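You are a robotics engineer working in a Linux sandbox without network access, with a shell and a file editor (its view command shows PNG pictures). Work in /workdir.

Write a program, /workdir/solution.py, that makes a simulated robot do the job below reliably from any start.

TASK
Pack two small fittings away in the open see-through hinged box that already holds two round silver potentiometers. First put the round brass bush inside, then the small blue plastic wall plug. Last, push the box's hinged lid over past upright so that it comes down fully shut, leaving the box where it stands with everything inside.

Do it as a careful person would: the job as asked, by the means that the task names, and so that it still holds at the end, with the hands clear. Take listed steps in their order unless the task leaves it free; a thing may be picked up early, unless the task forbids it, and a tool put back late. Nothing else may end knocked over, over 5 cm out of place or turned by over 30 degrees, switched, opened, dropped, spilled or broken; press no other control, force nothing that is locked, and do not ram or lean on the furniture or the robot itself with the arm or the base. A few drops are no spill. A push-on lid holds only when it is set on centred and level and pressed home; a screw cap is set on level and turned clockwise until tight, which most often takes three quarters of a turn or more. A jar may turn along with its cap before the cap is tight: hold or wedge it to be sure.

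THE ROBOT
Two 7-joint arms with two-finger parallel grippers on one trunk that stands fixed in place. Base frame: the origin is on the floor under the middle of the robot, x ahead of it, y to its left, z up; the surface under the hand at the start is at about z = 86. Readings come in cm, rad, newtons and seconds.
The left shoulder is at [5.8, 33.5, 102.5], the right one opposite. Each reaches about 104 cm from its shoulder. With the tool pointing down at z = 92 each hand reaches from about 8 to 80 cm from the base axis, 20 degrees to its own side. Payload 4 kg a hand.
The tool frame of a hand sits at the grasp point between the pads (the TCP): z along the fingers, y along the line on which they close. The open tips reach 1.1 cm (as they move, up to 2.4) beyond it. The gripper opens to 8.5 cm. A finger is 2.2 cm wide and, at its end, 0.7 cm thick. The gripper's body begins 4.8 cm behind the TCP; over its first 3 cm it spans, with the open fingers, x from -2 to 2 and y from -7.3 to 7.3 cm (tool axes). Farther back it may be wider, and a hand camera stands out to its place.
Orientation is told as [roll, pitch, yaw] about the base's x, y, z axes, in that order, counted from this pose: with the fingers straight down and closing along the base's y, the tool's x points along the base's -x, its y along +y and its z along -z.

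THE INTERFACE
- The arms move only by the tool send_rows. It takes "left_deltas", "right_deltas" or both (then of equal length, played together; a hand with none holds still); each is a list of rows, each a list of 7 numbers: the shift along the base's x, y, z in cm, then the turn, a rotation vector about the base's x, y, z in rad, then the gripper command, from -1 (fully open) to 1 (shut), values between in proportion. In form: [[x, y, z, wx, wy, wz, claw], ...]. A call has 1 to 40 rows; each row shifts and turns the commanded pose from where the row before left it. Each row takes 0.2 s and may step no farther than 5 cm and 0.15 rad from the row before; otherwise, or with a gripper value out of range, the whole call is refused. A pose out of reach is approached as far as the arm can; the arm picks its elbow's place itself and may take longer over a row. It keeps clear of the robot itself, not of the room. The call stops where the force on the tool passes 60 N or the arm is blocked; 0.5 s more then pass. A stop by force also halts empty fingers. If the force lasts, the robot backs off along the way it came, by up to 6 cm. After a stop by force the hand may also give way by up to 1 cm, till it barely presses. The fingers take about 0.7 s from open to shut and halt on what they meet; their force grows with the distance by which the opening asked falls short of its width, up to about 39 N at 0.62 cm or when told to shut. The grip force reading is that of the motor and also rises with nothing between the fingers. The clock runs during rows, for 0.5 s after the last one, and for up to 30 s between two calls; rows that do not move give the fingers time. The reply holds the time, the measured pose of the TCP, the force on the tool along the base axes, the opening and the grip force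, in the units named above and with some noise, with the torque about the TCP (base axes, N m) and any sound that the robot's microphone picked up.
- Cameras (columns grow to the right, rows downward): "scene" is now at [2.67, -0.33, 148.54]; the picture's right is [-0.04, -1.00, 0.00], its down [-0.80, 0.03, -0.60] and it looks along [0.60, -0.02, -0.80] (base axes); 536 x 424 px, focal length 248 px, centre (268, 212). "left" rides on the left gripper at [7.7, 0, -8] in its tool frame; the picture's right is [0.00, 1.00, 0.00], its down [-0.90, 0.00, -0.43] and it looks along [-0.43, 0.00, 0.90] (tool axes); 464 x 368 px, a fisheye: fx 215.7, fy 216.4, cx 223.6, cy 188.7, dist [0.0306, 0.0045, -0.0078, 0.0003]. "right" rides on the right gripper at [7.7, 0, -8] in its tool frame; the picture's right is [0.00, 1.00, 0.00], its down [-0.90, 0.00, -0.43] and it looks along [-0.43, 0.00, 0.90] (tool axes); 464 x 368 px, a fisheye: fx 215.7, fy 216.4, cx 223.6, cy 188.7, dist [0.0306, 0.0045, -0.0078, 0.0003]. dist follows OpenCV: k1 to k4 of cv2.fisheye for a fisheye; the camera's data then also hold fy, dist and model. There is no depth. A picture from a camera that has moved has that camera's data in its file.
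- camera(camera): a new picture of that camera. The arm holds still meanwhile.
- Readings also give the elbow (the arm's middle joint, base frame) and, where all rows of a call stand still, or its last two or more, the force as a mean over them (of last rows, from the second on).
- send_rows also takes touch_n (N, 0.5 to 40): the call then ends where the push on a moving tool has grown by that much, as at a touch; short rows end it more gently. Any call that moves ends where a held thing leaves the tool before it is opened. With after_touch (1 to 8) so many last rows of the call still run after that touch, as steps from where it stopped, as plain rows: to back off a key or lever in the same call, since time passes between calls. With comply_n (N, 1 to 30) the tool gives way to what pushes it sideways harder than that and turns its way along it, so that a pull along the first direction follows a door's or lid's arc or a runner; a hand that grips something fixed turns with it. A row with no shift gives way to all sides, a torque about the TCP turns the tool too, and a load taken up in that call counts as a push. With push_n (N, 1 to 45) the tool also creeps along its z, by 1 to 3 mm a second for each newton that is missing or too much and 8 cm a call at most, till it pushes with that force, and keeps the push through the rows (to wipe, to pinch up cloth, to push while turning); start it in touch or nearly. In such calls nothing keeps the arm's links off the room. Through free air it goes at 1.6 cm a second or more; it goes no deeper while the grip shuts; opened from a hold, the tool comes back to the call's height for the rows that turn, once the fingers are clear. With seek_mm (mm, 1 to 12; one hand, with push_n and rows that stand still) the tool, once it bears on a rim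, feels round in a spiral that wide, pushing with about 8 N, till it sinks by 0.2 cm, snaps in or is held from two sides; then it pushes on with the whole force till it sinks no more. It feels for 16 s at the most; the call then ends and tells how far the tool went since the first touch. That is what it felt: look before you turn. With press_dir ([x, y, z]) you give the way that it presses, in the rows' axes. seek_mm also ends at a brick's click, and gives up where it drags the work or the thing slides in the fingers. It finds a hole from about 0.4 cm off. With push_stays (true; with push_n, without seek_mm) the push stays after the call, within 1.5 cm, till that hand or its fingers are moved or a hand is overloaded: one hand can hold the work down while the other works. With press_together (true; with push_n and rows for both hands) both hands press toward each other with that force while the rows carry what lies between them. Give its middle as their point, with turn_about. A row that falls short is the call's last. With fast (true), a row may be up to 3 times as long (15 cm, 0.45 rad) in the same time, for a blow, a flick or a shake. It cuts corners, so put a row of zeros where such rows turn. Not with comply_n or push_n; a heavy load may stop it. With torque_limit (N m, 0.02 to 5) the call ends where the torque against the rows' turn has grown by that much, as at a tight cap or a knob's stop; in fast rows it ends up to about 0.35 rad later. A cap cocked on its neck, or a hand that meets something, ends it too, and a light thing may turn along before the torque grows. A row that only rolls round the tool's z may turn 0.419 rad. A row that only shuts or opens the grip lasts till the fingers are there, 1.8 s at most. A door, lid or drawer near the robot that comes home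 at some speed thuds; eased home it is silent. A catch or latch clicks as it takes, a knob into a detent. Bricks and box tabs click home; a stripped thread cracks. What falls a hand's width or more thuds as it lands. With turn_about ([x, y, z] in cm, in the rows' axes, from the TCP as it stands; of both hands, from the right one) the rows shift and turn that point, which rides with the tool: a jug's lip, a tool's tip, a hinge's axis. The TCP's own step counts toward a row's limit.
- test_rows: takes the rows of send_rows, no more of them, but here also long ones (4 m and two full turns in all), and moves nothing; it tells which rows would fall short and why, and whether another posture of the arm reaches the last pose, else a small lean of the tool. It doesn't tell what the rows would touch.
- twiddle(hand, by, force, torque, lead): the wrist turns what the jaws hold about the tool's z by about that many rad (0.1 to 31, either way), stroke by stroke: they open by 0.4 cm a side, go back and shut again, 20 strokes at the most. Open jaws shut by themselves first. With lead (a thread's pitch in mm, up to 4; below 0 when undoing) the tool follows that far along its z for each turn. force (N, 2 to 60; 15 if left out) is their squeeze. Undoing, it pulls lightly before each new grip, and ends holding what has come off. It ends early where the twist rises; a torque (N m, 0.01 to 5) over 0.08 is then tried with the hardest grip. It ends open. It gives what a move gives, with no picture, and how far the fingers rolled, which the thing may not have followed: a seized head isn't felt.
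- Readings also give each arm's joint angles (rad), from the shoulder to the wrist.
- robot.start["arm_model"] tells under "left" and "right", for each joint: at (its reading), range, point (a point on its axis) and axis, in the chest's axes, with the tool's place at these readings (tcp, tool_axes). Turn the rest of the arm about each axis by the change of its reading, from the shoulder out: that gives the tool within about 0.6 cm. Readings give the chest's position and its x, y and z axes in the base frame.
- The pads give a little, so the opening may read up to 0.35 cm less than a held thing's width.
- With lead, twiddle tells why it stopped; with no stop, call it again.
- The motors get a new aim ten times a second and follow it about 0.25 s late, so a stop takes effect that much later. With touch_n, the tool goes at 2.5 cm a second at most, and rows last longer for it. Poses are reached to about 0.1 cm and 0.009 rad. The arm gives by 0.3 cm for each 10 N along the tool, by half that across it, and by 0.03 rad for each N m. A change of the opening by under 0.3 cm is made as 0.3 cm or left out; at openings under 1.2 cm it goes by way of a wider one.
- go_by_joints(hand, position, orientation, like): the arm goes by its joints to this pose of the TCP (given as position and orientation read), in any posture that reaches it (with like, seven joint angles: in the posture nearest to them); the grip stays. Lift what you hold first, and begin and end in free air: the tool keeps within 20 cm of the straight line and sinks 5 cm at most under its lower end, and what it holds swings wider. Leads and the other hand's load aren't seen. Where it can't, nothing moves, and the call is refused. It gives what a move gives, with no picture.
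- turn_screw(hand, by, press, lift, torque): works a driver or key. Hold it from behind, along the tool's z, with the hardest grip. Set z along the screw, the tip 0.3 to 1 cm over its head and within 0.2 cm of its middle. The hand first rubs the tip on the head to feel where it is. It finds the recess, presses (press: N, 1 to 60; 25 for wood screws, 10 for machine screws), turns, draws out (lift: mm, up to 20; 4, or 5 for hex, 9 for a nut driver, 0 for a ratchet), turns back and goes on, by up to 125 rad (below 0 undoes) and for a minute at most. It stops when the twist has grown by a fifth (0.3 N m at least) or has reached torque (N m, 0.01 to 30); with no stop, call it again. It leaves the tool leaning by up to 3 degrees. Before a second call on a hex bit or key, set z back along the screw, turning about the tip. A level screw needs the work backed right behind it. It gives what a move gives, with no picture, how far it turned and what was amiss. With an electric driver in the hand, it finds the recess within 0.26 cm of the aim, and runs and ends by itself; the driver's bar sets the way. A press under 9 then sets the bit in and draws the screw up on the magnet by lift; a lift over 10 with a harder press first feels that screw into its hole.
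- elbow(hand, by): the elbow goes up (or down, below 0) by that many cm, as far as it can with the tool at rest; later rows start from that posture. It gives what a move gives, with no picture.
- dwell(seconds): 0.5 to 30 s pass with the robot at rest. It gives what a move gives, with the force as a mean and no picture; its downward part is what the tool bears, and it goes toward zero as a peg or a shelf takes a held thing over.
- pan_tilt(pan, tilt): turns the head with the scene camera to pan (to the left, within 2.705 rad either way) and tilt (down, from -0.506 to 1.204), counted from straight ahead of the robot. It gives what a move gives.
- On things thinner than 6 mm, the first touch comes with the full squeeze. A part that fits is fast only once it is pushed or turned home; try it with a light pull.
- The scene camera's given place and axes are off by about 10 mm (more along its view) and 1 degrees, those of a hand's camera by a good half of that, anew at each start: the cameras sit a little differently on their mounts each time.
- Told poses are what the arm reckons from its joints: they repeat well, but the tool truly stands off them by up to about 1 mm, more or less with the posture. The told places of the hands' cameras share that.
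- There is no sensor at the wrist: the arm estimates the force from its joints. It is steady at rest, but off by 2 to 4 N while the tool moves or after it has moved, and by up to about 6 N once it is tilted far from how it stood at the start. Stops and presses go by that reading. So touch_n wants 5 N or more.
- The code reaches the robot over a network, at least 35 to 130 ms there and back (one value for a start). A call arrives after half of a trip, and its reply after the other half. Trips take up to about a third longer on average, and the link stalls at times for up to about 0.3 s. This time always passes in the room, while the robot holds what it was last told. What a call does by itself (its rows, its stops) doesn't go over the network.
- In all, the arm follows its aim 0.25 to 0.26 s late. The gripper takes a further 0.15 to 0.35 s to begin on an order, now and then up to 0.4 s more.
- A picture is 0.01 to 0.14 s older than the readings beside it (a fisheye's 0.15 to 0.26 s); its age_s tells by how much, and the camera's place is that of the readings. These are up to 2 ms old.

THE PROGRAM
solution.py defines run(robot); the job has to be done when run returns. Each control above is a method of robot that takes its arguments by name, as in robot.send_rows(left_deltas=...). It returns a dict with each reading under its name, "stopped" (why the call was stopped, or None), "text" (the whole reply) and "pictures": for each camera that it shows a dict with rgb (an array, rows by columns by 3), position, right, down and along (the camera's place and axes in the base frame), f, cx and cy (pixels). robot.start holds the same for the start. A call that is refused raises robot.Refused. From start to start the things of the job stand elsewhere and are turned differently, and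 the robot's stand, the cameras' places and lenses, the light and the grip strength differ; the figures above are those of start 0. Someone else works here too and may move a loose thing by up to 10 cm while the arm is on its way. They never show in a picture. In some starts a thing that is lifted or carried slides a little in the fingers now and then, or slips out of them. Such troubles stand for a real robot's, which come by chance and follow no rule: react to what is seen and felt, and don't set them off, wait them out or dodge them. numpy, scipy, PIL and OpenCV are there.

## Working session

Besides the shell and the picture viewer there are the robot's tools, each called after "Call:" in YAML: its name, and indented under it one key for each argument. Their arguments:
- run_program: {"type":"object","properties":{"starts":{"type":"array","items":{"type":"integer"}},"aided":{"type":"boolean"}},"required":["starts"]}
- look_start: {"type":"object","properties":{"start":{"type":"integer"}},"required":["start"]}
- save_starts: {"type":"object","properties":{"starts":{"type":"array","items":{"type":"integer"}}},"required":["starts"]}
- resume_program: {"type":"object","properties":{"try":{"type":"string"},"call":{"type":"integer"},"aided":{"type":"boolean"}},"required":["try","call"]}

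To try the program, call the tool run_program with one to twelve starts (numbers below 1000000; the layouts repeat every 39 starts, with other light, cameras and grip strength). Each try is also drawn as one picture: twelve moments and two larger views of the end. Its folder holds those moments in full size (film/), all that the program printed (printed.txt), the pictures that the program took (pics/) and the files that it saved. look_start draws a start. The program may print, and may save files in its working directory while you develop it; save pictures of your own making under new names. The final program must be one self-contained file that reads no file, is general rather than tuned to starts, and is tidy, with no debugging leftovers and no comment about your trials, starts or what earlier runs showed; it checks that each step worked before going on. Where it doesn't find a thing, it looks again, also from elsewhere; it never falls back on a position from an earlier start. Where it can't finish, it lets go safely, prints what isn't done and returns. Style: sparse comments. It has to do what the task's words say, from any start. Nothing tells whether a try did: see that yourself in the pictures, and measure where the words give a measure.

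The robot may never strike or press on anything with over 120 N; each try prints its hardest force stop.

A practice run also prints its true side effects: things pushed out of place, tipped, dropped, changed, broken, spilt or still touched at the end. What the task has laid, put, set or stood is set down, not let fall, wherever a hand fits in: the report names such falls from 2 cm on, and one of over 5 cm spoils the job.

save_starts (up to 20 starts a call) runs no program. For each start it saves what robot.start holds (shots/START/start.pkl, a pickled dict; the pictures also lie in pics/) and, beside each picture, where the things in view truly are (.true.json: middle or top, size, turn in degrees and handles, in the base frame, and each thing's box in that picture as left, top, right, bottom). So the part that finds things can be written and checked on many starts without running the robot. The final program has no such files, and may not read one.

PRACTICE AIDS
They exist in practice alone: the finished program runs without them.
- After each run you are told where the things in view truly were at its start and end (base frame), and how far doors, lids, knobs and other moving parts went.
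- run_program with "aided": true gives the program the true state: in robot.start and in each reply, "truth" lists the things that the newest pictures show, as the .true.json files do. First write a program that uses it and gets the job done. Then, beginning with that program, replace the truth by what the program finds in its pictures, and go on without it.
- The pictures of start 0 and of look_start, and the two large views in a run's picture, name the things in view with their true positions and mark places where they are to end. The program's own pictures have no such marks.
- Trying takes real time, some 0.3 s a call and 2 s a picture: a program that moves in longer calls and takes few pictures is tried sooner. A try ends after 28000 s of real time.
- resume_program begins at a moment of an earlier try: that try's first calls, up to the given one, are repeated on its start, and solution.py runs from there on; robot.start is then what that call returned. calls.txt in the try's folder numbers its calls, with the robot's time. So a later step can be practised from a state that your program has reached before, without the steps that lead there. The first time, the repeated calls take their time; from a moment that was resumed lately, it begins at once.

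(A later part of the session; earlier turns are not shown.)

Call:
run_program:
  starts: [213938,370875,401977,255352,690299,867419,800821,262891,233319,883749,252773,490928]

```text
start 213938: the program ran to its end; ended at 246 s after 119 calls; force stops 0; side effects: none; picture: runs/023_start213938/film.png
truly, at the start (base frame, cm): brass guide bush middle [51.0, 13.0, 86.9], turned -90.0 degrees; clear parts box middle [52.0, -2.0, 87.8], turned -90.0 degrees; blue wall plug middle [49.0, -18.3, 86.2], turned -90.0 degrees; clear box lid middle [56.8, -2.0, 92.5], turned to 120.0 degrees (shut 0.0, open 120.0); volume potentiometer middle [52.0, 1.2, 87.3], turned -90.0 degrees; tester switch middle [63.9, 14.6, 88.0], turned to -12.0 degrees (shut -12.0, open 12.0); volume potentiometer middle [52.0, -5.1, 87.3], turned -74.0 degrees; router switch middle [68.6, -3.0, 98.9], turned to -12.0 degrees (shut -12.0, open 12.0); coil tester middle [69.0, 19.0, 88.1], turned -90.0 degrees; tape hook middle [44.3, 40.2, 87.2], slid to -0.0 (shut 0.0, open 4.5); router battery middle [72.5, -3.0, 105.0], turned -90.0 degrees; cream spare pickup middle [69.5, 10.5, 87.0], turned 2.0 degrees; mahogany chip middle [65.0, 29.0, 86.5], turned -75.0 degrees; white spare pickup middle [69.5, 6.5, 87.0], turned -3.0 degrees; router motor middle [72.5, -3.0, 96.1], slid to -0.0 (shut 0.0, open 2.2); small tape measure middle [46.5, 43.4, 87.3], turned -90.0 degrees
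truly, at the end (base frame, cm): brass guide bush middle [51.0, -2.0, 87.3], turned 179.0 degrees; clear parts box middle [52.1, -2.0, 87.8], turned -90.0 degrees; blue wall plug middle [53.5, -1.9, 86.6], turned -90.0 degrees; clear box lid middle [52.0, -2.0, 89.8], turned to -0.0 degrees (shut 0.0, open 120.0); small tape measure middle [46.5, 43.4, 87.3], turned -90.0 degrees; vice jaw middle [32.1, 47.0, 81.2], slid to -0.0 (shut 0.0, open 10.0); tapered maple offcut middle [60.6, 52.0, 86.3], turned -90.0 degrees; mahogany chip middle [65.0, 29.0, 86.5], turned -75.0 degrees; maple chip middle [62.5, -54.0, 86.5], turned -71.0 degrees; vice handle middle [32.0, 46.2, 76.7], turned to -0.0 degrees (shut 0.0, open 4500.0); black marker pen middle [64.7, 53.1, 86.7], turned -91.0 degrees; maple brace middle [69.2, -43.0, 86.9], turned -90.0 degrees; long clamp jaw middle [29.6, 68.1, 91.1], slid to -0.05 (shut -0.3, open 0.8); mahogany brace middle [69.7, -48.5, 86.9], turned -90.0 degrees; maple heel block middle [67.0, -57.0, 87.5], turned -90.0 degrees; ash practice blank middle [71.0, -25.0, 87.9], turned -90.0 degrees
truly, parts that move: clear box lid turns from 0 (shut) to 120 (open) degrees: 120 at the start, -0 to 120 on the way, -0 at the end; tester switch turns from -12 (shut) to 12 (open) degrees: -12 at the start, -12 to -12 on the way, -12 at the end; router switch turns from -12 (shut) to 12 (open) degrees: -12 at the start, -12 to -12 on the way, -12 at the end; tape hook slides from 0 (shut) to 45 (open) mm: -0 at the start, -0 to -0 on the way, -0 at the end; router motor slides from 0 (shut) to 22 (open) mm: -0 at the start, -0 to -0 on the way, -0 at the end; vice jaw slides from 0 (shut) to 100 (open) mm: -0 at the start, -0 to -0 on the way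, -0 at the end; vice handle turns from 0 (shut) to 4500 (open) degrees: -0 at the start, -0 to -0 on the way, -0 at the end; long clamp jaw slides from -3 (shut) to 8 (open) mm: -0.5 at the start, -0.5 to -0.5 on the way, -0.5 at the end
Done: both fittings are in the box and its lid is shut.

start 370875: the program ran to its end; ended at 226 s after 91 calls; force stops 0; side effects: none; picture: runs/023_start370875/film.png
truly, at the start (base frame, cm): brass guide bush middle [66.0, 18.0, 86.9], turned -90.0 degrees; clear parts box middle [67.0, 3.0, 87.8], turned -90.0 degrees; blue wall plug middle [64.0, -13.3, 86.2], turned -90.0 degrees; clear box lid middle [71.8, 3.0, 92.5], turned to 120.0 degrees (shut 0.0, open 120.0); long clamp head middle [46.1, 72.0, 94.7], slid to 0.0 (shut -4.0, open 3.9); long clamp jaw middle [44.6, 73.0, 91.1], slid to -0.05 (shut -0.3, open 0.8); vice jaw middle [47.1, 52.0, 81.2], slid to -0.0 (shut 0.0, open 10.0); long bar clamp middle [43.6, 74.4, 80.0], turned -90.0 degrees; long bass pickup middle [29.8, 91.6, 92.9], turned -90.0 degrees; black bass bridge middle [24.6, 87.8, 91.5], turned -87.0 degrees; vice handle middle [47.0, 51.2, 76.7], turned to -0.0 degrees (shut 0.0, open 4500.0); bass guitar body middle [40.5, 87.9, 89.3], turned -90.0 degrees; tape hook middle [59.3, 45.2, 87.2], slid to -0.0 (shut 0.0, open 4.5); oak routing template middle [39.7, 91.8, 91.2], turned -90.0 degrees; small tape measure middle [61.5, 48.4, 87.3], turned -90.0 degrees
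truly, at the end (base frame, cm): brass guide bush middle [66.1, 3.0, 87.3], turned -97.0 degrees; clear parts box middle [67.2, 3.0, 87.8], turned -89.0 degrees; blue wall plug middle [69.0, 3.1, 86.6], turned -92.0 degrees; clear box lid middle [67.1, 3.0, 89.8], turned to -0.0 degrees (shut 0.0, open 120.0); small tape measure middle [61.5, 48.4, 87.3], turned -90.0 degrees; vice jaw middle [47.1, 52.0, 81.2], slid to -0.0 (shut 0.0, open 10.0); vice handle middle [47.0, 51.2, 76.7], turned to -0.0 degrees (shut 0.0, open 4500.0)
truly, parts that move: clear box lid turns from 0 (shut) to 120 (open) degrees: 120 at the start, -0 to 120 on the way, -0 at the end; long clamp head slides from -40 (shut) to 39 (open) mm: 0 at the start, 0 to 0 on the way, 0 at the end; long clamp jaw slides from -3 (shut) to 8 (open) mm: -0.5 at the start, -0.5 to -0.5 on the way, -0.5 at the end; vice jaw slides from 0 (shut) to 100 (open) mm: -0 at the start, -0 to -0 on the way, -0 at the end; vice handle turns from 0 (shut) to 4500 (open) degrees: -0 at the start, -0 to -0 on the way, -0 at the end; tape hook slides from 0 (shut) to 45 (open) mm: -0 at the start, -0 to -0 on the way, -0 at the end; tester switch turns from -12 (shut) to 12 (open) degrees: -12 at the start, -12 to -12 on the way, -12 at the end; router switch turns from -12 (shut) to 12 (open) degrees: -12 at the start, -12 to -12 on the way, -12 at the end
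Done: both fittings are in the box and its lid is shut.

start 401977: the program ran to its end; ended at 199 s after 84 calls; force stops 0; side effects: none; picture: runs/023_start401977/film.png
truly, at the start (base frame, cm): brass guide bush middle [61.0, 13.0, 86.9], turned -90.0 degrees; clear parts box middle [62.0, -2.0, 87.8], turned -90.0 degrees; clear box lid middle [66.8, -2.0, 92.5], turned to 120.0 degrees (shut 0.0, open 120.0); long clamp handle middle [40.3, 67.7, 101.5], turned to -100.0 degrees (shut -540.0, open 1440.0); long clamp head middle [41.1, 67.0, 94.7], slid to 0.0 (shut -4.0, open 3.9); long clamp jaw middle [39.6, 68.0, 91.1], slid to -0.05 (shut -0.3, open 0.8); volume potentiometer middle [62.0, -5.1, 87.3], turned -74.0 degrees; vice jaw middle [42.1, 47.0, 81.2], slid to -0.0 (shut 0.0, open 10.0); long bar clamp middle [38.6, 69.4, 80.0], turned -90.0 degrees; long bass pickup middle [24.8, 86.6, 92.9], turned -90.0 degrees; volume potentiometer middle [62.0, 1.2, 87.3], turned -90.0 degrees; black bass bridge middle [19.6, 82.8, 91.5], turned -87.0 degrees; oak routing template middle [34.7, 86.8, 91.2], turned -90.0 degrees; bass guitar body middle [35.5, 82.9, 89.3], turned -90.0 degrees; tape hook middle [54.3, 40.2, 87.2], slid to -0.0 (shut 0.0, open 4.5); small tape measure middle [56.5, 43.4, 87.3], turned -90.0 degrees
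truly, at the end (base frame, cm): brass guide bush middle [61.0, -2.0, 87.3], turned -97.0 degrees; clear parts box middle [62.1, -2.0, 87.8], turned -89.0 degrees; blue wall plug middle [63.6, -1.9, 86.6], turned -90.0 degrees; clear box lid middle [62.0, -2.0, 89.8], turned to -0.0 degrees (shut 0.0, open 120.0); small tape measure middle [56.5, 43.4, 87.3], turned -90.0 degrees; vice jaw middle [42.1, 47.0, 81.2], slid to -0.0 (shut 0.0, open 10.0); vice handle middle [42.0, 46.2, 76.7], turned to -0.0 degrees (shut 0.0, open 4500.0); tapered maple offcut middle [70.6, 52.0, 86.3], turned -90.0 degrees; long bar clamp middle [38.6, 69.4, 80.0], turned -90.0 degrees; maple chip middle [72.5, -54.0, 86.5], turned -71.0 degrees; mahogany chip middle [75.0, 29.0, 86.5], turned -75.0 degrees; black marker pen middle [74.7, 53.1, 86.7], turned -91.0 degrees
truly, parts that move: clear box lid turns from 0 (shut) to 120 (open) degrees: 120 at the start, -0 to 120 on the way, -0 at the end; long clamp handle turns from -540 (shut) to 1440 (open) degrees: -100 at the start, -100 to -100 on the way, -100 at the end; long clamp head slides from -40 (shut) to 39 (open) mm: 0 at the start, 0 to 0 on the way, 0 at the end; long clamp jaw slides from -3 (shut) to 8 (open) mm: -0.5 at the start, -0.5 to -0.5 on the way, -0.5 at the end; vice jaw slides from 0 (shut) to 100 (open) mm: -0 at the start, -0 to -0 on the way, -0 at the end; tape hook slides from 0 (shut) to 45 (open) mm: -0 at the start, -0 to -0 on the way, -0 at the end; vice handle turns from 0 (shut) to 4500 (open) degrees: -0 at the start, -0 to -0 on the way, -0 at the end; tester switch turns from -12 (shut) to 12 (open) degrees: -12 at the start, -12 to -12 on the way, -12 at the end
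Done: both fittings are in the box and its lid is shut.

start 255352: the program ran to its end; ended at 198 s after 94 calls; force stops 0; side effects: none; picture: runs/023_start255352/film.png
truly, at the start (base frame, cm): brass guide bush middle [51.0, 28.0, 86.9], turned -90.0 degrees; clear parts box middle [52.0, 13.0, 87.8], turned -90.0 degrees; blue wall plug middle [49.0, -3.3, 86.2], turned -90.0 degrees; clear box lid middle [56.8, 13.0, 92.5], turned to 120.0 degrees (shut 0.0, open 120.0); volume potentiometer middle [52.0, 9.9, 87.3], turned -74.0 degrees; volume potentiometer middle [52.0, 16.2, 87.3], turned -90.0 degrees; router switch middle [68.6, 12.0, 98.9], turned to -12.0 degrees (shut -12.0, open 12.0); router battery middle [72.5, 12.0, 105.0], turned -90.0 degrees; ash practice blank middle [71.0, -10.0, 87.9], turned -90.0 degrees; router motor middle [72.5, 12.0, 96.1], slid to -0.0 (shut 0.0, open 2.2)
truly, at the end (base frame, cm): brass guide bush middle [51.0, 13.0, 87.3], turned -98.0 degrees; clear parts box middle [52.1, 13.0, 87.8], turned -90.0 degrees; blue wall plug middle [53.9, 12.8, 86.6], turned -88.0 degrees; clear box lid middle [52.0, 13.0, 89.8], turned to -0.0 degrees (shut 0.0, open 120.0); small tape measure middle [46.5, 58.4, 87.3], turned -90.0 degrees; maple chip middle [62.5, -39.0, 86.5], turned -71.0 degrees; tester switch middle [63.9, 29.6, 88.0], turned to -12.0 degrees (shut -12.0, open 12.0); walnut chip middle [63.5, -48.5, 86.5], turned -101.0 degrees; mahogany chip middle [65.0, 44.0, 86.5], turned -75.0 degrees; volume potentiometer middle [52.1, 16.2, 87.3], turned -90.0 degrees; maple heel block middle [67.0, -42.0, 87.5], turned -90.0 degrees; coil tester middle [69.0, 34.0, 88.1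], turned -90.0 degrees; mahogany brace middle [69.7, -33.5, 86.9], turned -90.0 degrees; potentiometer shaft middle [52.3, 10.0, 88.7], turned to 0.0 degrees (shut 0.0, open 300.0); maple brace middle [69.2, -28.0, 86.9], turned -90.0 degrees; volume potentiometer middle [52.0, 9.9, 87.3], turned -74.0 degrees
truly, parts that move: clear box lid turns from 0 (shut) to 120 (open) degrees: 120 at the start, -0 to 120 on the way, -0 at the end; router switch turns from -12 (shut) to 12 (open) degrees: -12 at the start, -12 to -12 on the way, -12 at the end; router motor slides from 0 (shut) to 22 (open) mm: -0 at the start, -0 to -0 on the way, -0 at the end; tape hook slides from 0 (shut) to 45 (open) mm: -0 at the start, -0 to -0 on the way, -0 at the end; tester switch turns from -12 (shut) to 12 (open) degrees: -12 at the start, -12 to -12 on the way, -12 at the end; vice jaw slides from 0 (shut) to 100 (open) mm: -0 at the start, -0 to -0 on the way, -0 at the end; potentiometer shaft turns from 0 (shut) to 300 (open) degrees: -0 at the start, -0 to -0 on the way, 0 at the end; router bit turns from 0 (shut) to 360 (open) degrees: -0 at the start, -0 to -0 on the way, -0 at the end
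Done: both fittings are in the box and its lid is shut.

start 690299: the program ran to its end; ended at 184 s after 84 calls; force stops 0; side effects: none; picture: runs/023_start690299/film.png
truly, at the start (base frame, cm): brass guide bush middle [56.0, 18.0, 86.9], turned -90.0 degrees; clear parts box middle [57.0, 3.0, 87.8], turned -90.0 degrees; blue wall plug middle [54.0, -13.3, 86.2], turned -90.0 degrees; clear box lid middle [61.8, 3.0, 92.5], turned to 120.0 degrees (shut 0.0, open 120.0); volume potentiometer middle [57.0, -0.1, 87.3], turned -74.0 degrees; volume potentiometer middle [57.0, 6.2, 87.3], turned -90.0 degrees; tape hook middle [49.3, 45.2, 87.2], slid to -0.0 (shut 0.0, open 4.5)
truly, at the end (base frame, cm): brass guide bush middle [55.6, 3.1, 87.3], turned -99.0 degrees; clear parts box middle [56.7, 3.0, 87.8], turned -90.0 degrees; blue wall plug middle [58.0, 3.1, 86.6], turned -90.0 degrees; clear box lid middle [56.6, 3.0, 89.8], turned to -0.0 degrees (shut 0.0, open 120.0); tape hook middle [49.3, 45.2, 87.2], slid to -0.0 (shut 0.0, open 4.5); small tape measure middle [51.5, 48.4, 87.3], turned -90.0 degrees; vice jaw middle [37.1, 52.0, 81.2], slid to -0.0 (shut 0.0, open 10.0); maple chip middle [67.5, -49.0, 86.5], turned -71.0 degrees; long clamp head middle [36.1, 72.0, 94.7], slid to 0.0 (shut -4.0, open 3.9); vice handle middle [37.0, 51.2, 76.7], turned to -0.0 degrees (shut 0.0, open 4500.0); mahogany chip middle [70.0, 34.0, 86.5], turned -75.0 degrees; tapered maple offcut middle [65.6, 57.0, 86.3], turned -90.0 degrees; long clamp jaw middle [34.6, 73.0, 91.1], slid to -0.05 (shut -0.3, open 0.8); tester switch middle [68.9, 19.6, 88.0], turned to -12.0 degrees (shut -12.0, open 12.0); maple brace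 middle [74.2, -38.0, 86.9], turned -90.0 degrees; maple heel block middle [72.0, -52.0, 87.5], turned -90.0 degrees
truly, parts that move: clear box lid turns from 0 (shut) to 120 (open) degrees: 120 at the start, -0 to 120 on the way, -0 at the end; tape hook slides from 0 (shut) to 45 (open) mm: -0 at the start, -0 to -0 on the way, -0 at the end; vice jaw slides from 0 (shut) to 100 (open) mm: -0 at the start, -0 to -0 on the way, -0 at the end; long clamp handle turns from -540 (shut) to 1440 (open) degrees: -100 at the start, -100 to -100 on the way, -100 at the end; long clamp head slides from -40 (shut) to 39 (open) mm: 0 at the start, 0 to 0 on the way, 0 at the end; vice handle turns from 0 (shut) to 4500 (open) degrees: -0 at the start, -0 to -0 on the way, -0 at the end; long clamp jaw slides from -3 (shut) to 8 (open) mm: -0.5 at the start, -0.5 to -0.5 on the way, -0.5 at the end; tester switch turns from -12 (shut) to 12 (open) degrees: -12 at the start, -12 to -12 on the way, -12 at the end
Done: both fittings are in the box and its lid is shut.

start 867419: the program ran to its end; ended at 186 s after 83 calls; force stops 0; side effects: none; picture: runs/023_start867419/film.png
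truly, at the start (base frame, cm): brass guide bush middle [61.0, 28.0, 86.9], turned -90.0 degrees; clear parts box middle [62.0, 13.0, 87.8], turned -90.0 degrees; blue wall plug middle [59.0, -3.3, 86.2], turned -90.0 degrees; clear box lid middle [66.8, 13.0, 92.5], turned to 120.0 degrees (shut 0.0, open 120.0); long clamp handle middle [40.4, 82.7, 101.5], turned to -100.0 degrees (shut -540.0, open 1440.0); long clamp head middle [41.1, 82.0, 94.7], slid to 0.0 (shut -4.0, open 3.9); long clamp jaw middle [39.6, 83.0, 91.1], slid to -0.05 (shut -0.3, open 0.8); vice jaw middle [42.1, 62.0, 81.2], slid to -0.0 (shut 0.0, open 10.0); tape hook middle [54.3, 55.2, 87.2], slid to -0.0 (shut 0.0, open 4.5); small tape measure middle [56.5, 58.4, 87.3], turned -90.0 degrees; vice handle middle [42.0, 61.2, 76.7], turned to -0.0 degrees (shut 0.0, open 4500.0); long bar clamp middle [38.6, 84.4, 80.0], turned -90.0 degrees; volume potentiometer middle [62.0, 9.9, 87.3], turned -74.0 degrees; long bass pickup middle [24.8, 101.6, 92.9], turned -90.0 degrees; black bass bridge middle [19.6, 97.8, 91.5], turned -87.0 degrees
truly, at the end (base frame, cm): brass guide bush middle [60.9, 13.1, 87.3], turned -109.0 degrees; clear parts box middle [61.9, 13.0, 87.8], turned -90.0 degrees; blue wall plug middle [63.5, 12.9, 86.6], turned -89.0 degrees; clear box lid middle [61.9, 13.0, 89.8], turned to -0.0 degrees (shut 0.0, open 120.0); tape hook middle [54.3, 55.2, 87.2], slid to -0.0 (shut 0.0, open 4.5); small tape measure middle [56.5, 58.4, 87.3], turned -90.0 degrees; potentiometer shaft middle [62.3, 16.2, 88.7], turned to 0.0 degrees (shut 0.0, open 300.0); vice jaw middle [42.1, 62.0, 81.2], slid to -0.0 (shut 0.0, open 10.0); volume potentiometer middle [62.0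, 16.2, 87.3], turned -90.0 degrees; maple chip middle [72.5, -39.0, 86.5], turned -71.0 degrees; tester switch middle [73.9, 29.6, 88.0], turned to -12.0 degrees (shut -12.0, open 12.0); walnut chip middle [73.5, -48.5, 86.5], turned -101.0 degrees; vice handle middle [42.0, 61.2, 76.7], turned to -0.0 degrees (shut 0.0, open 4500.0); potentiometer shaft middle [62.2, 10.0, 88.7], turned to 0.0 degrees (shut 0.0, open 300.0); mahogany chip middle [75.0, 44.0, 86.5], turned -75.0 degrees; maple heel block middle [77.0, -42.0, 87.5], turned -90.0 degrees
truly, parts that move: clear box lid turns from 0 (shut) to 120 (open) degrees: 120 at the start, -0 to 120 on the way, -0 at the end; long clamp handle turns from -540 (shut) to 1440 (open) degrees: -100 at the start, -100 to -100 on the way, -100 at the end; long clamp head slides from -40 (shut) to 39 (open) mm: 0 at the start, 0 to 0 on the way, 0 at the end; long clamp jaw slides from -3 (shut) to 8 (open) mm: -0.5 at the start, -0.5 to -0.5 on the way, -0.5 at the end; vice jaw slides from 0 (shut) to 100 (open) mm: -0 at the start, -0 to -0 on the way, -0 at the end; tape hook slides from 0 (shut) to 45 (open) mm: -0 at the start, -0 to -0 on the way, -0 at the end; vice handle turns from 0 (shut) to 4500 (open) degrees: -0 at the start, -0 to -0 on the way, -0 at the end; router switch turns from -12 (shut) to 12 (open) degrees: -12 at the start, -12 to -12 on the way, -12 at the end
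Done: both fittings are in the box and its lid is shut.

start 800821: the program ran to its end; ended at 210 s after 99 calls; force stops 0; side effects: none; picture: runs/023_start800821/film.png
truly, at the start (base frame, cm): brass guide bush middle [51.0, 8.0, 86.9], turned -90.0 degrees; clear parts box middle [52.0, -7.0, 87.8], turned -90.0 degrees; blue wall plug middle [49.0, -23.3, 86.2], turned -90.0 degrees; clear box lid middle [56.8, -7.0, 92.5], turned to 120.0 degrees (shut 0.0, open 120.0); volume potentiometer middle [52.0, -10.1, 87.3], turned -74.0 degrees; volume potentiometer middle [52.0, -3.8, 87.3], turned -90.0 degrees; router switch middle [68.6, -8.0, 98.9], turned to -12.0 degrees (shut -12.0, open 12.0); router battery middle [72.5, -8.0, 105.0], turned -90.0 degrees; router motor middle [72.5, -8.0, 96.1], slid to -0.0 (shut 0.0, open 2.2); ash practice blank middle [71.0, -30.0, 87.9], turned -90.0 degrees; tester switch middle [63.9, 9.6, 88.0], turned to -12.0 degrees (shut -12.0, open 12.0); tape hook middle [44.3, 35.2, 87.2], slid to -0.0 (shut 0.0, open 4.5); router bit middle [72.5, -8.0, 90.2], turned to -0.0 degrees (shut 0.0, open 360.0); cordless plunge router middle [72.5, -8.0, 92.0], turned -90.0 degrees; small tape measure middle [46.5, 38.4, 87.3], turned -90.0 degrees
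truly, at the end (base frame, cm): brass guide bush middle [51.0, -7.0, 87.3], turned -101.0 degrees; clear parts box middle [52.0, -7.0, 87.8], turned -90.0 degrees; blue wall plug middle [53.5, -6.8, 86.6], turned -89.0 degrees; clear box lid middle [51.9, -7.0, 89.8], turned to -0.0 degrees (shut 0.0, open 120.0); small tape measure middle [46.5, 38.4, 87.3], turned -90.0 degrees; vice jaw middle [32.1, 42.0, 81.2], slid to -0.0 (shut 0.0, open 10.0); tapered maple offcut middle [60.6, 47.0, 86.3], turned -90.0 degrees; black marker pen middle [64.7, 48.1, 86.7], turned -91.0 degrees; vice handle middle [32.0, 41.2, 76.7], turned to -0.0 degrees (shut 0.0, open 4500.0); thin maple offcut middle [55.9, 61.6, 86.2], turned -90.0 degrees; mahogany chip middle [65.0, 24.0, 86.5], turned -75.0 degrees; beige wood middle [71.0, -32.4, 89.1], slid to 0.0 (shut 0.0, open 1.2); beige wood middle [71.0, -30.8, 89.1], slid to 0.0 (shut 0.0, open 1.2); beige wood middle [71.0, -29.2, 89.1], slid to 0.0 (shut 0.0, open 1.2); maple brace middle [69.2, -48.0, 86.9], turned -90.0 degrees; potentiometer shaft middle [52.3, -10.0, 88.7], turned to 0.0 degrees (shut 0.0, open 300.0)
truly, parts that move: clear box lid turns from 0 (shut) to 120 (open) degrees: 120 at the start, -0 to 120 on the way, -0 at the end; router switch turns from -12 (shut) to 12 (open) degrees: -12 at the start, -12 to -12 on the way, -12 at the end; router motor slides from 0 (shut) to 22 (open) mm: -0 at the start, -0 to -0 on the way, -0 at the end; tester switch turns from -12 (shut) to 12 (open) degrees: -12 at the start, -12 to -12 on the way, -12 at the end; tape hook slides from 0 (shut) to 45 (open) mm: -0 at the start, -0 to -0 on the way, -0 at the end; router bit turns from 0 (shut) to 360 (open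) degrees: -0 at the start, -0 to -0 on the way, -0 at the end; long clamp handle turns from -540 (shut) to 1440 (open) degrees: -100 at the start, -100 to -100 on the way, -100 at the end; long clamp head slides from -40 (shut) to 39 (open) mm: 0 at the start, 0 to 0 on the way, 0 at the end
Done: both fittings are in the box and its lid is shut.

start 262891: the program ran to its end; ended at 213 s after 101 calls; force stops 0; side effects: none; picture: runs/023_start262891/film.png
truly, at the start (base frame, cm): brass guide bush middle [61.0, 13.0, 86.9], turned -90.0 degrees; clear parts box middle [62.0, -2.0, 87.8], turned -90.0 degrees; blue wall plug middle [59.0, -18.3, 86.2], turned -90.0 degrees; clear box lid middle [66.8, -2.0, 92.5], turned to 120.0 degrees (shut 0.0, open 120.0); volume potentiometer middle [62.0, -5.1, 87.3], turned -74.0 degrees; volume potentiometer middle [62.0, 1.2, 87.3], turned -90.0 degrees
truly, at the end (base frame, cm): brass guide bush middle [61.0, -1.9, 87.3], turned -130.0 degrees; clear parts box middle [62.1, -2.0, 87.8], turned -90.0 degrees; blue wall plug middle [63.6, -1.8, 86.6], turned -91.0 degrees; clear box lid middle [62.0, -2.0, 89.8], turned to -0.0 degrees (shut 0.0, open 120.0); small tape measure middle [56.5, 43.4, 87.3], turned -90.0 degrees; long clamp handle middle [40.3, 67.7, 101.5], turned to -100.0 degrees (shut -540.0, open 1440.0); vice jaw middle [42.1, 47.0, 81.2], slid to -0.0 (shut 0.0, open 10.0); long clamp head middle [41.1, 67.0, 94.7], slid to 0.0 (shut -4.0, open 3.9); long clamp jaw middle [39.6, 68.1, 91.1], slid to -0.05 (shut -0.3, open 0.8); vice handle middle [42.0, 46.2, 76.7], turned to -0.0 degrees (shut 0.0, open 4500.0); tapered maple offcut middle [70.6, 52.0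, 86.3], turned -90.0 degrees; maple chip middle [72.5, -54.0, 86.5], turned -71.0 degrees; long bar clamp middle [38.6, 69.4, 80.0], turned -90.0 degrees; mahogany chip middle [75.0, 29.0, 86.5], turned -75.0 degrees; black marker pen middle [74.7, 53.1, 86.7], turned -91.0 degrees
truly, parts that move: clear box lid turns from 0 (shut) to 120 (open) degrees: 120 at the start, -0 to 120 on the way, -0 at the end; tape hook slides from 0 (shut) to 45 (open) mm: -0 at the start, -0 to -0 on the way, -0 at the end; long clamp handle turns from -540 (shut) to 1440 (open) degrees: -100 at the start, -100 to -100 on the way, -100 at the end; vice jaw slides from 0 (shut) to 100 (open) mm: -0 at the start, -0 to -0 on the way, -0 at the end; long clamp head slides from -40 (shut) to 39 (open) mm: 0 at the start, 0 to 0 on the way, 0 at the end; long clamp jaw slides from -3 (shut) to 8 (open) mm: -0.5 at the start, -0.5 to -0.5 on the way, -0.5 at the end; vice handle turns from 0 (shut) to 4500 (open) degrees: -0 at the start, -0 to -0 on the way, -0 at the end; tester switch turns from -12 (shut) to 12 (open) degrees: -12 at the start, -12 to -12 on the way, -12 at the end
Done: both fittings are in the box and its lid is shut.

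start 233319: the program ran to its end; ended at 185 s after 83 calls; force stops 0; side effects: none; picture: runs/023_start233319/film.png
truly, at the start (base frame, cm): brass guide bush middle [56.0, 8.0, 86.9], turned -90.0 degrees; clear parts box middle [57.0, -7.0, 87.8], turned -90.0 degrees; blue wall plug middle [54.0, -23.3, 86.2], turned -90.0 degrees; clear box lid middle [61.8, -7.0, 92.5], turned to 120.0 degrees (shut 0.0, open 120.0); volume potentiometer middle [57.0, -10.1, 87.3], turned -74.0 degrees; volume potentiometer middle [57.0, -3.8, 87.3], turned -90.0 degrees; router switch middle [73.6, -8.0, 98.9], turned to -12.0 degrees (shut -12.0, open 12.0); router battery middle [77.5, -8.0, 105.0], turned -90.0 degrees; tape hook middle [49.3, 35.3, 87.2], slid to -0.0 (shut 0.0, open 4.5); router motor middle [77.5, -8.0, 96.1], slid to -0.0 (shut 0.0, open 2.2); tester switch middle [68.9, 9.6, 88.0], turned to -12.0 degrees (shut -12.0, open 12.0)
truly, at the end (base frame, cm): brass guide bush middle [55.9, -6.9, 87.3], turned -98.0 degrees; clear parts box middle [57.0, -7.0, 87.8], turned -90.0 degrees; blue wall plug middle [58.4, -6.9, 86.6], turned -91.0 degrees; clear box lid middle [56.9, -7.0, 89.8], turned to -0.0 degrees (shut 0.0, open 120.0); small tape measure middle [51.5, 38.4, 87.3], turned -90.0 degrees; long clamp handle middle [35.3, 62.7, 101.5], turned to -100.0 degrees (shut -540.0, open 1440.0); long clamp head middle [36.1, 62.0, 94.7], slid to 0.0 (shut -4.0, open 3.9); vice jaw middle [37.1, 42.0, 81.2], slid to -0.0 (shut 0.0, open 10.0); long clamp jaw middle [34.6, 63.1, 91.1], slid to -0.05 (shut -0.3, open 0.8); vice handle middle [37.0, 41.2, 76.7], turned to -0.0 degrees (shut 0.0, open 4500.0);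 tapered maple offcut middle [65.6, 47.0, 86.3], turned -90.0 degrees; black marker pen middle [69.7, 48.1, 86.7], turned -91.0 degrees; thin maple offcut middle [60.9, 61.6, 86.2], turned -90.0 degrees; long bar clamp middle [33.6, 64.4, 80.0], turned -90.0 degrees; potentiometer shaft middle [57.3, -10.0, 88.7], turned to 0.0 degrees (shut 0.0, open 300.0); mahogany chip middle [70.0, 24.0, 86.5], turned -75.0 degrees
truly, parts that move: clear box lid turns from 0 (shut) to 120 (open) degrees: 120 at the start, -0 to 120 on the way, -0 at the end; router switch turns from -12 (shut) to 12 (open) degrees: -12 at the start, -12 to -12 on the way, -12 at the end; tape hook slides from 0 (shut) to 45 (open) mm: -0 at the start, -0 to -0 on the way, -0 at the end; router motor slides from 0 (shut) to 22 (open) mm: -0 at the start, -0 to -0 on the way, -0 at the end; tester switch turns from -12 (shut) to 12 (open) degrees: -12 at the start, -12 to -12 on the way, -12 at the end; long clamp handle turns from -540 (shut) to 1440 (open) degrees: -100 at the start, -100 to -100 on the way, -100 at the end; long clamp head slides from -40 (shut) to 39 (open) mm: 0 at the start, 0 to 0 on the way, 0 at the end; vice jaw slides from 0 (shut) to 100 (open) mm: -0 at the start, -0 to -0 on the way, -0 at the end
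Done: both fittings are in the box and its lid is shut.

start 883749: the program ran to its end; ended at 187 s after 83 calls; force stops 0; side effects: none; picture: runs/023_start883749/film.png
truly, at the start (base frame, cm): brass guide bush middle [66.0, 13.0, 86.9], turned -90.0 degrees; clear parts box middle [67.0, -2.0, 87.8], turned -90.0 degrees; blue wall plug middle [64.0, -18.3, 86.2], turned -90.0 degrees; clear box lid middle [71.8, -2.0, 92.5], turned to 120.0 degrees (shut 0.0, open 120.0); volume potentiometer middle [67.0, -5.1, 87.3], turned -74.0 degrees; volume potentiometer middle [67.0, 1.2, 87.3], turned -90.0 degrees
truly, at the end (base frame, cm): brass guide bush middle [66.0, -2.1, 87.3], turned -99.0 degrees; clear parts box middle [67.1, -2.0, 87.8], turned -90.0 degrees; blue wall plug middle [68.5, -1.9, 86.6], turned -89.0 degrees; clear box lid middle [67.0, -2.0, 89.8], turned to -0.0 degrees (shut 0.0, open 120.0); long clamp handle middle [45.3, 67.7, 101.5], turned to -100.0 degrees (shut -540.0, open 1440.0); small tape measure middle [61.5, 43.4, 87.3], turned -90.0 degrees; vice jaw middle [47.1, 47.0, 81.2], slid to -0.0 (shut 0.0, open 10.0); long clamp head middle [46.1, 67.0, 94.7], slid to 0.0 (shut -4.0, open 3.9); long clamp jaw middle [44.6, 68.0, 91.1], slid to -0.05 (shut -0.3, open 0.8); vice handle middle [47.0, 46.2, 76.7], turned to -0.0 degrees (shut 0.0, open 4500.0); long bar clamp middle [43.6, 69.4, 80.0], turned -90.0 degrees
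truly, parts that move: clear box lid turns from 0 (shut) to 120 (open) degrees: 120 at the start, -0 to 120 on the way, -0 at the end; tape hook slides from 0 (shut) to 45 (open) mm: -0 at the start, -0 to -0 on the way, -0 at the end; long clamp handle turns from -540 (shut) to 1440 (open) degrees: -100 at the start, -100 to -100 on the way, -100 at the end; vice jaw slides from 0 (shut) to 100 (open) mm: -0 at the start, -0 to -0 on the way, -0 at the end; long clamp head slides from -40 (shut) to 39 (open) mm: 0 at the start, 0 to 0 on the way, 0 at the end; long clamp jaw slides from -3 (shut) to 8 (open) mm: -0.5 at the start, -0.5 to -0.5 on the way, -0.5 at the end; vice handle turns from 0 (shut) to 4500 (open) degrees: -0 at the start, -0 to -0 on the way, -0 at the end; tester switch turns from -12 (shut) to 12 (open) degrees: -12 at the start, -12 to -12 on the way, -12 at the end
Done: both fittings are in the box and its lid is shut.

start 252773: the program ran to its end; ended at 187 s after 84 calls; force stops 0; side effects: none; picture: runs/023_start252773/film.png
truly, at the start (base frame, cm): brass guide bush middle [51.0, 18.0, 86.9], turned -90.0 degrees; clear parts box middle [52.0, 3.0, 87.8], turned -90.0 degrees; blue wall plug middle [49.0, -13.3, 86.2], turned -90.0 degrees; clear box lid middle [56.8, 3.0, 92.5], turned to 120.0 degrees (shut 0.0, open 120.0); volume potentiometer middle [52.0, -0.1, 87.3], turned -74.0 degrees; router switch middle [68.6, 2.0, 98.9], turned to -12.0 degrees (shut -12.0, open 12.0); router battery middle [72.5, 2.0, 105.0], turned -90.0 degrees; volume potentiometer middle [52.0, 6.2, 87.3], turned -90.0 degrees; beige wood middle [71.0, -19.2, 89.1], slid to 0.0 (shut 0.0, open 1.2); beige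 wood middle [71.0, -20.8, 89.1], slid to 0.0 (shut 0.0, open 1.2); beige wood middle [71.0, -22.4, 89.1], slid to 0.0 (shut 0.0, open 1.2); ash practice blank middle [71.0, -20.0, 87.9], turned -90.0 degrees; router motor middle [72.5, 2.0, 96.1], slid to -0.0 (shut 0.0, open 2.2); tester switch middle [63.9, 19.6, 88.0], turned to -12.0 degrees (shut -12.0, open 12.0); tape hook middle [44.3, 45.2, 87.2], slid to -0.0 (shut 0.0, open 4.5); router bit middle [72.5, 2.0, 90.2], turned to -0.0 degrees (shut 0.0, open 360.0)
truly, at the end (base frame, cm): brass guide bush middle [51.0, 2.9, 87.3], turned -98.0 degrees; clear parts box middle [52.1, 3.0, 87.8], turned -90.0 degrees; blue wall plug middle [53.7, 3.0, 86.6], turned -90.0 degrees; clear box lid middle [52.0, 3.0, 89.8], turned to -0.0 degrees (shut 0.0, open 120.0); tape hook middle [44.3, 45.2, 87.2], slid to -0.0 (shut 0.0, open 4.5); small tape measure middle [46.5, 48.4, 87.3], turned -90.0 degrees; maple chip middle [62.5, -49.0, 86.5], turned -71.0 degrees; mahogany chip middle [65.0, 34.0, 86.5], turned -75.0 degrees; vice jaw middle [32.1, 52.0, 81.2], slid to -0.0 (shut 0.0, open 10.0); tapered maple offcut middle [60.6, 57.0, 86.3], turned -90.0 degrees; maple brace middle [69.2, -38.0, 86.9], turned -90.0 degrees; maple heel block middle [67.0, -52.0, 87.5], turned -90.0 degrees; tester switch middle [63.9, 19.6, 88.0], turned to -12.0 degrees (shut -12.0, open 12.0); mahogany brace middle [69.7, -43.5, 86.9], turned -90.0 degrees; vice handle middle [32.0, 51.2, 76.7], turned to -0.0 degrees (shut 0.0, open 4500.0); walnut chip middle [63.5, -58.5, 86.5], turned -101.0 degrees
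truly, parts that move: clear box lid turns from 0 (shut) to 120 (open) degrees: 120 at the start, -0 to 120 on the way, -0 at the end; router switch turns from -12 (shut) to 12 (open) degrees: -12 at the start, -12 to -12 on the way, -12 at the end; beige wood slides from 0 (shut) to 12 (open) mm: 0 at the start, 0 to 0 on the way, 0 at the end; router motor slides from 0 (shut) to 22 (open) mm: -0 at the start, -0 to -0 on the way, -0 at the end; tester switch turns from -12 (shut) to 12 (open) degrees: -12 at the start, -12 to -12 on the way, -12 at the end; tape hook slides from 0 (shut) to 45 (open) mm: -0 at the start, -0 to -0 on the way, -0 at the end; router bit turns from 0 (shut) to 360 (open) degrees: -0 at the start, -0 to -0 on the way, -0 at the end; vice jaw slides from 0 (shut) to 100 (open) mm: -0 at the start, -0 to -0 on the way, -0 at the end
Done: both fittings are in the box and its lid is shut.

start 490928: the program ran to its end; ended at 225 s after 108 calls; force stops 0; side effects: none; picture: runs/023_start490928/film.png
truly, at the start (base frame, cm): brass guide bush middle [56.0, 13.0, 86.9], turned -90.0 degrees; clear parts box middle [57.0, -2.0, 87.8], turned -90.0 degrees; blue wall plug middle [54.0, -18.3, 86.2], turned -90.0 degrees; clear box lid middle [61.8, -2.0, 92.5], turned to 120.0 degrees (shut 0.0, open 120.0); volume potentiometer middle [57.0, 1.2, 87.3], turned -90.0 degrees; tape hook middle [49.3, 40.2, 87.2], slid to -0.0 (shut 0.0, open 4.5); tester switch middle [68.9, 14.6, 88.0], turned to -12.0 degrees (shut -12.0, open 12.0); small tape measure middle [51.5, 43.4, 87.3], turned -90.0 degrees; volume potentiometer middle [57.0, -5.1, 87.3], turned -74.0 degrees; mahogany chip middle [70.0,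 29.0, 86.5], turned -75.0 degrees; coil tester middle [74.0, 19.0, 88.1], turned -90.0 degrees; router switch middle [73.6, -3.0, 98.9], turned to -12.0 degrees (shut -12.0, open 12.0); cream spare pickup middle [74.5, 10.5, 87.0], turned 2.0 degrees; router battery middle [77.5, -3.0, 105.0], turned -90.0 degrees; vice jaw middle [37.1, 47.0, 81.2], slid to -0.0 (shut 0.0, open 10.0); white spare pickup middle [74.5, 6.5, 87.0], turned -3.0 degrees
truly, at the end (base frame, cm): brass guide bush middle [56.0, -2.0, 87.3], turned -108.0 degrees; clear parts box middle [57.0, -2.0, 87.8], turned -90.0 degrees; blue wall plug middle [58.5, -2.0, 86.6], turned -90.0 degrees; clear box lid middle [56.9, -2.0, 89.8], turned to -0.0 degrees (shut 0.0, open 120.0); small tape measure middle [51.5, 43.4, 87.3], turned -90.0 degrees; vice jaw middle [37.1, 47.0, 81.2], slid to -0.0 (shut 0.0, open 10.0); long clamp head middle [36.1, 67.0, 94.7], slid to 0.0 (shut -4.0, open 3.9); vice handle middle [37.0, 46.2, 76.7], turned to -0.0 degrees (shut 0.0, open 4500.0); long clamp jaw middle [34.6, 68.0, 91.1], slid to -0.05 (shut -0.3, open 0.8); tapered maple offcut middle [65.6, 52.0, 86.3], turned -90.0 degrees; maple chip middle [67.5, -54.0, 86.5], turned -71.0 degrees; mahogany chip middle [70.0, 29.0, 86.5], turned -75.0 degrees; black marker pen middle [69.7, 53.1, 86.7], turned -91.0 degrees; maple brace middle [74.2, -43.0, 86.9], turned -90.0 degrees; thin maple offcut middle [60.9, 66.6, 86.2], turned -90.0 degrees; mahogany brace middle [74.7, -48.5, 86.9], turned -90.0 degrees
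truly, parts that move: clear box lid turns from 0 (shut) to 120 (open) degrees: 120 at the start, -0 to 120 on the way, -0 at the end; tape hook slides from 0 (shut) to 45 (open) mm: -0 at the start, -0 to -0 on the way, -0 at the end; tester switch turns from -12 (shut) to 12 (open) degrees: -12 at the start, -12 to -12 on the way, -12 at the end; router switch turns from -12 (shut) to 12 (open) degrees: -12 at the start, -12 to -12 on the way, -12 at the end; vice jaw slides from 0 (shut) to 100 (open) mm: -0 at the start, -0 to -0 on the way, -0 at the end; long clamp head slides from -40 (shut) to 39 (open) mm: 0 at the start, 0 to 0 on the way, 0 at the end; vice handle turns from 0 (shut) to 4500 (open) degrees: -0 at the start, -0 to -0 on the way, -0 at the end; long clamp jaw slides from -3 (shut) to 8 (open) mm: -0.5 at the start, -0.5 to -0.5 on the way, -0.5 at the end
Done: both fittings are in the box and its lid is shut.
```

```bash
cd /workdir && for d in runs/023_*; do echo -n "${d#runs/023_start} dwell:$(grep -c dwell $d/calls.txt) joints:$(grep -c go_by $d/calls.txt) "; awk '{printf "%s", ($4=="camera"?"C":$4=="dwell"?"D":$4=="send_rows"?".":"J")}' $d/calls.txt; echo; done; ls runs/023_start213938 runs/023_start213938/pics | head -30; head -3 runs/023_start213938/calls.txt
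```

```text
213938 dwell:2 joints:0 ...C..C.........C.C.C.C.C..C...D..C.C.C.C.C..C...D..C.C.C.C.C..C.....C.......C.C.C.C.C........C......C.C.C.......C.C.C.
233319 dwell:0 joints:0 ...C..C.........C.C.C.C.C..C.....C.......C.C.C.C.C........C......C.C.C.......C.C.C.
252773 dwell:0 joints:0 ...C..C.........C.C.C.C.C..C.....C.......C.C.C.C.C........C.......C.C.C.......C.C.C.
255352 dwell:0 joints:0 ...C..C.........C.C.C.C.C.C.C.C..C.....C......C.C.C.C.C........C......C.C.C.C.C.C.......C.C.C.
262891 dwell:1 joints:0 ...C..C.........C.C.C.C.C..C...D..C.C.C.C.C..C.....C.......C.C.C.C.C........C......C.C.C.......C.C.C.
370875 dwell:0 joints:1 .J..C..C.........C.C.C.C.C..C.....C.......C.C.C.C.C...C.C........C.......C.C.C.......C.C.C.
401977 dwell:0 joints:1 .J..C..C.........C.C.C.C.C..C.....C.......C.C.C.C.C........C......C.C.C.......C.C.C.
490928 dwell:1 joints:0 ...C..C.........C.C.C.C.C...C...C..C.....C.......C.C.C.C.C.....D..C.C.C.C.C........C......C.C.C.......C.C.C.
690299 dwell:0 joints:0 ...C..C.........C.C.C.C.C..C.....C.......C.C.C.C.C........C.......C.C.C.......C.C.C.
800821 dwell:0 joints:0 ...C..C.........C.C.C.C.C..C.....C.......C.C.C.C.C...C........C......C.C.C.......C.C.C.C.C.C.C.C.C.
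867419 dwell:0 joints:1 .J..C..C.........C.C.C.C.C..C.....C......C.C.C.C.C........C......C.C.C.......C.C.C.
883749 dwell:0 joints:0 ...C..C.........C.C.C.C.C..C.....C.......C.C.C.C.C........C......C.C.C.......C.C.C.
runs/023_start213938:
calls.txt
film
film.png
pics
printed.txt
solution.py

runs/023_start213938/pics:
000_left.json
000_left.png
000_right.json
000_right.png
000_scene.json
000_scene.png
005_left.json
005_left.png
009_right.json
009_right.png
022_left.json
022_left.png
024_left.json
024_left.png
027_left.json
027_left.png
030_left.json
030_left.png
032_left.json
032_left.png
036_left.json
1 4.7 s send_rows
2 9.3 s send_rows
3 11.5 s send_rows
```

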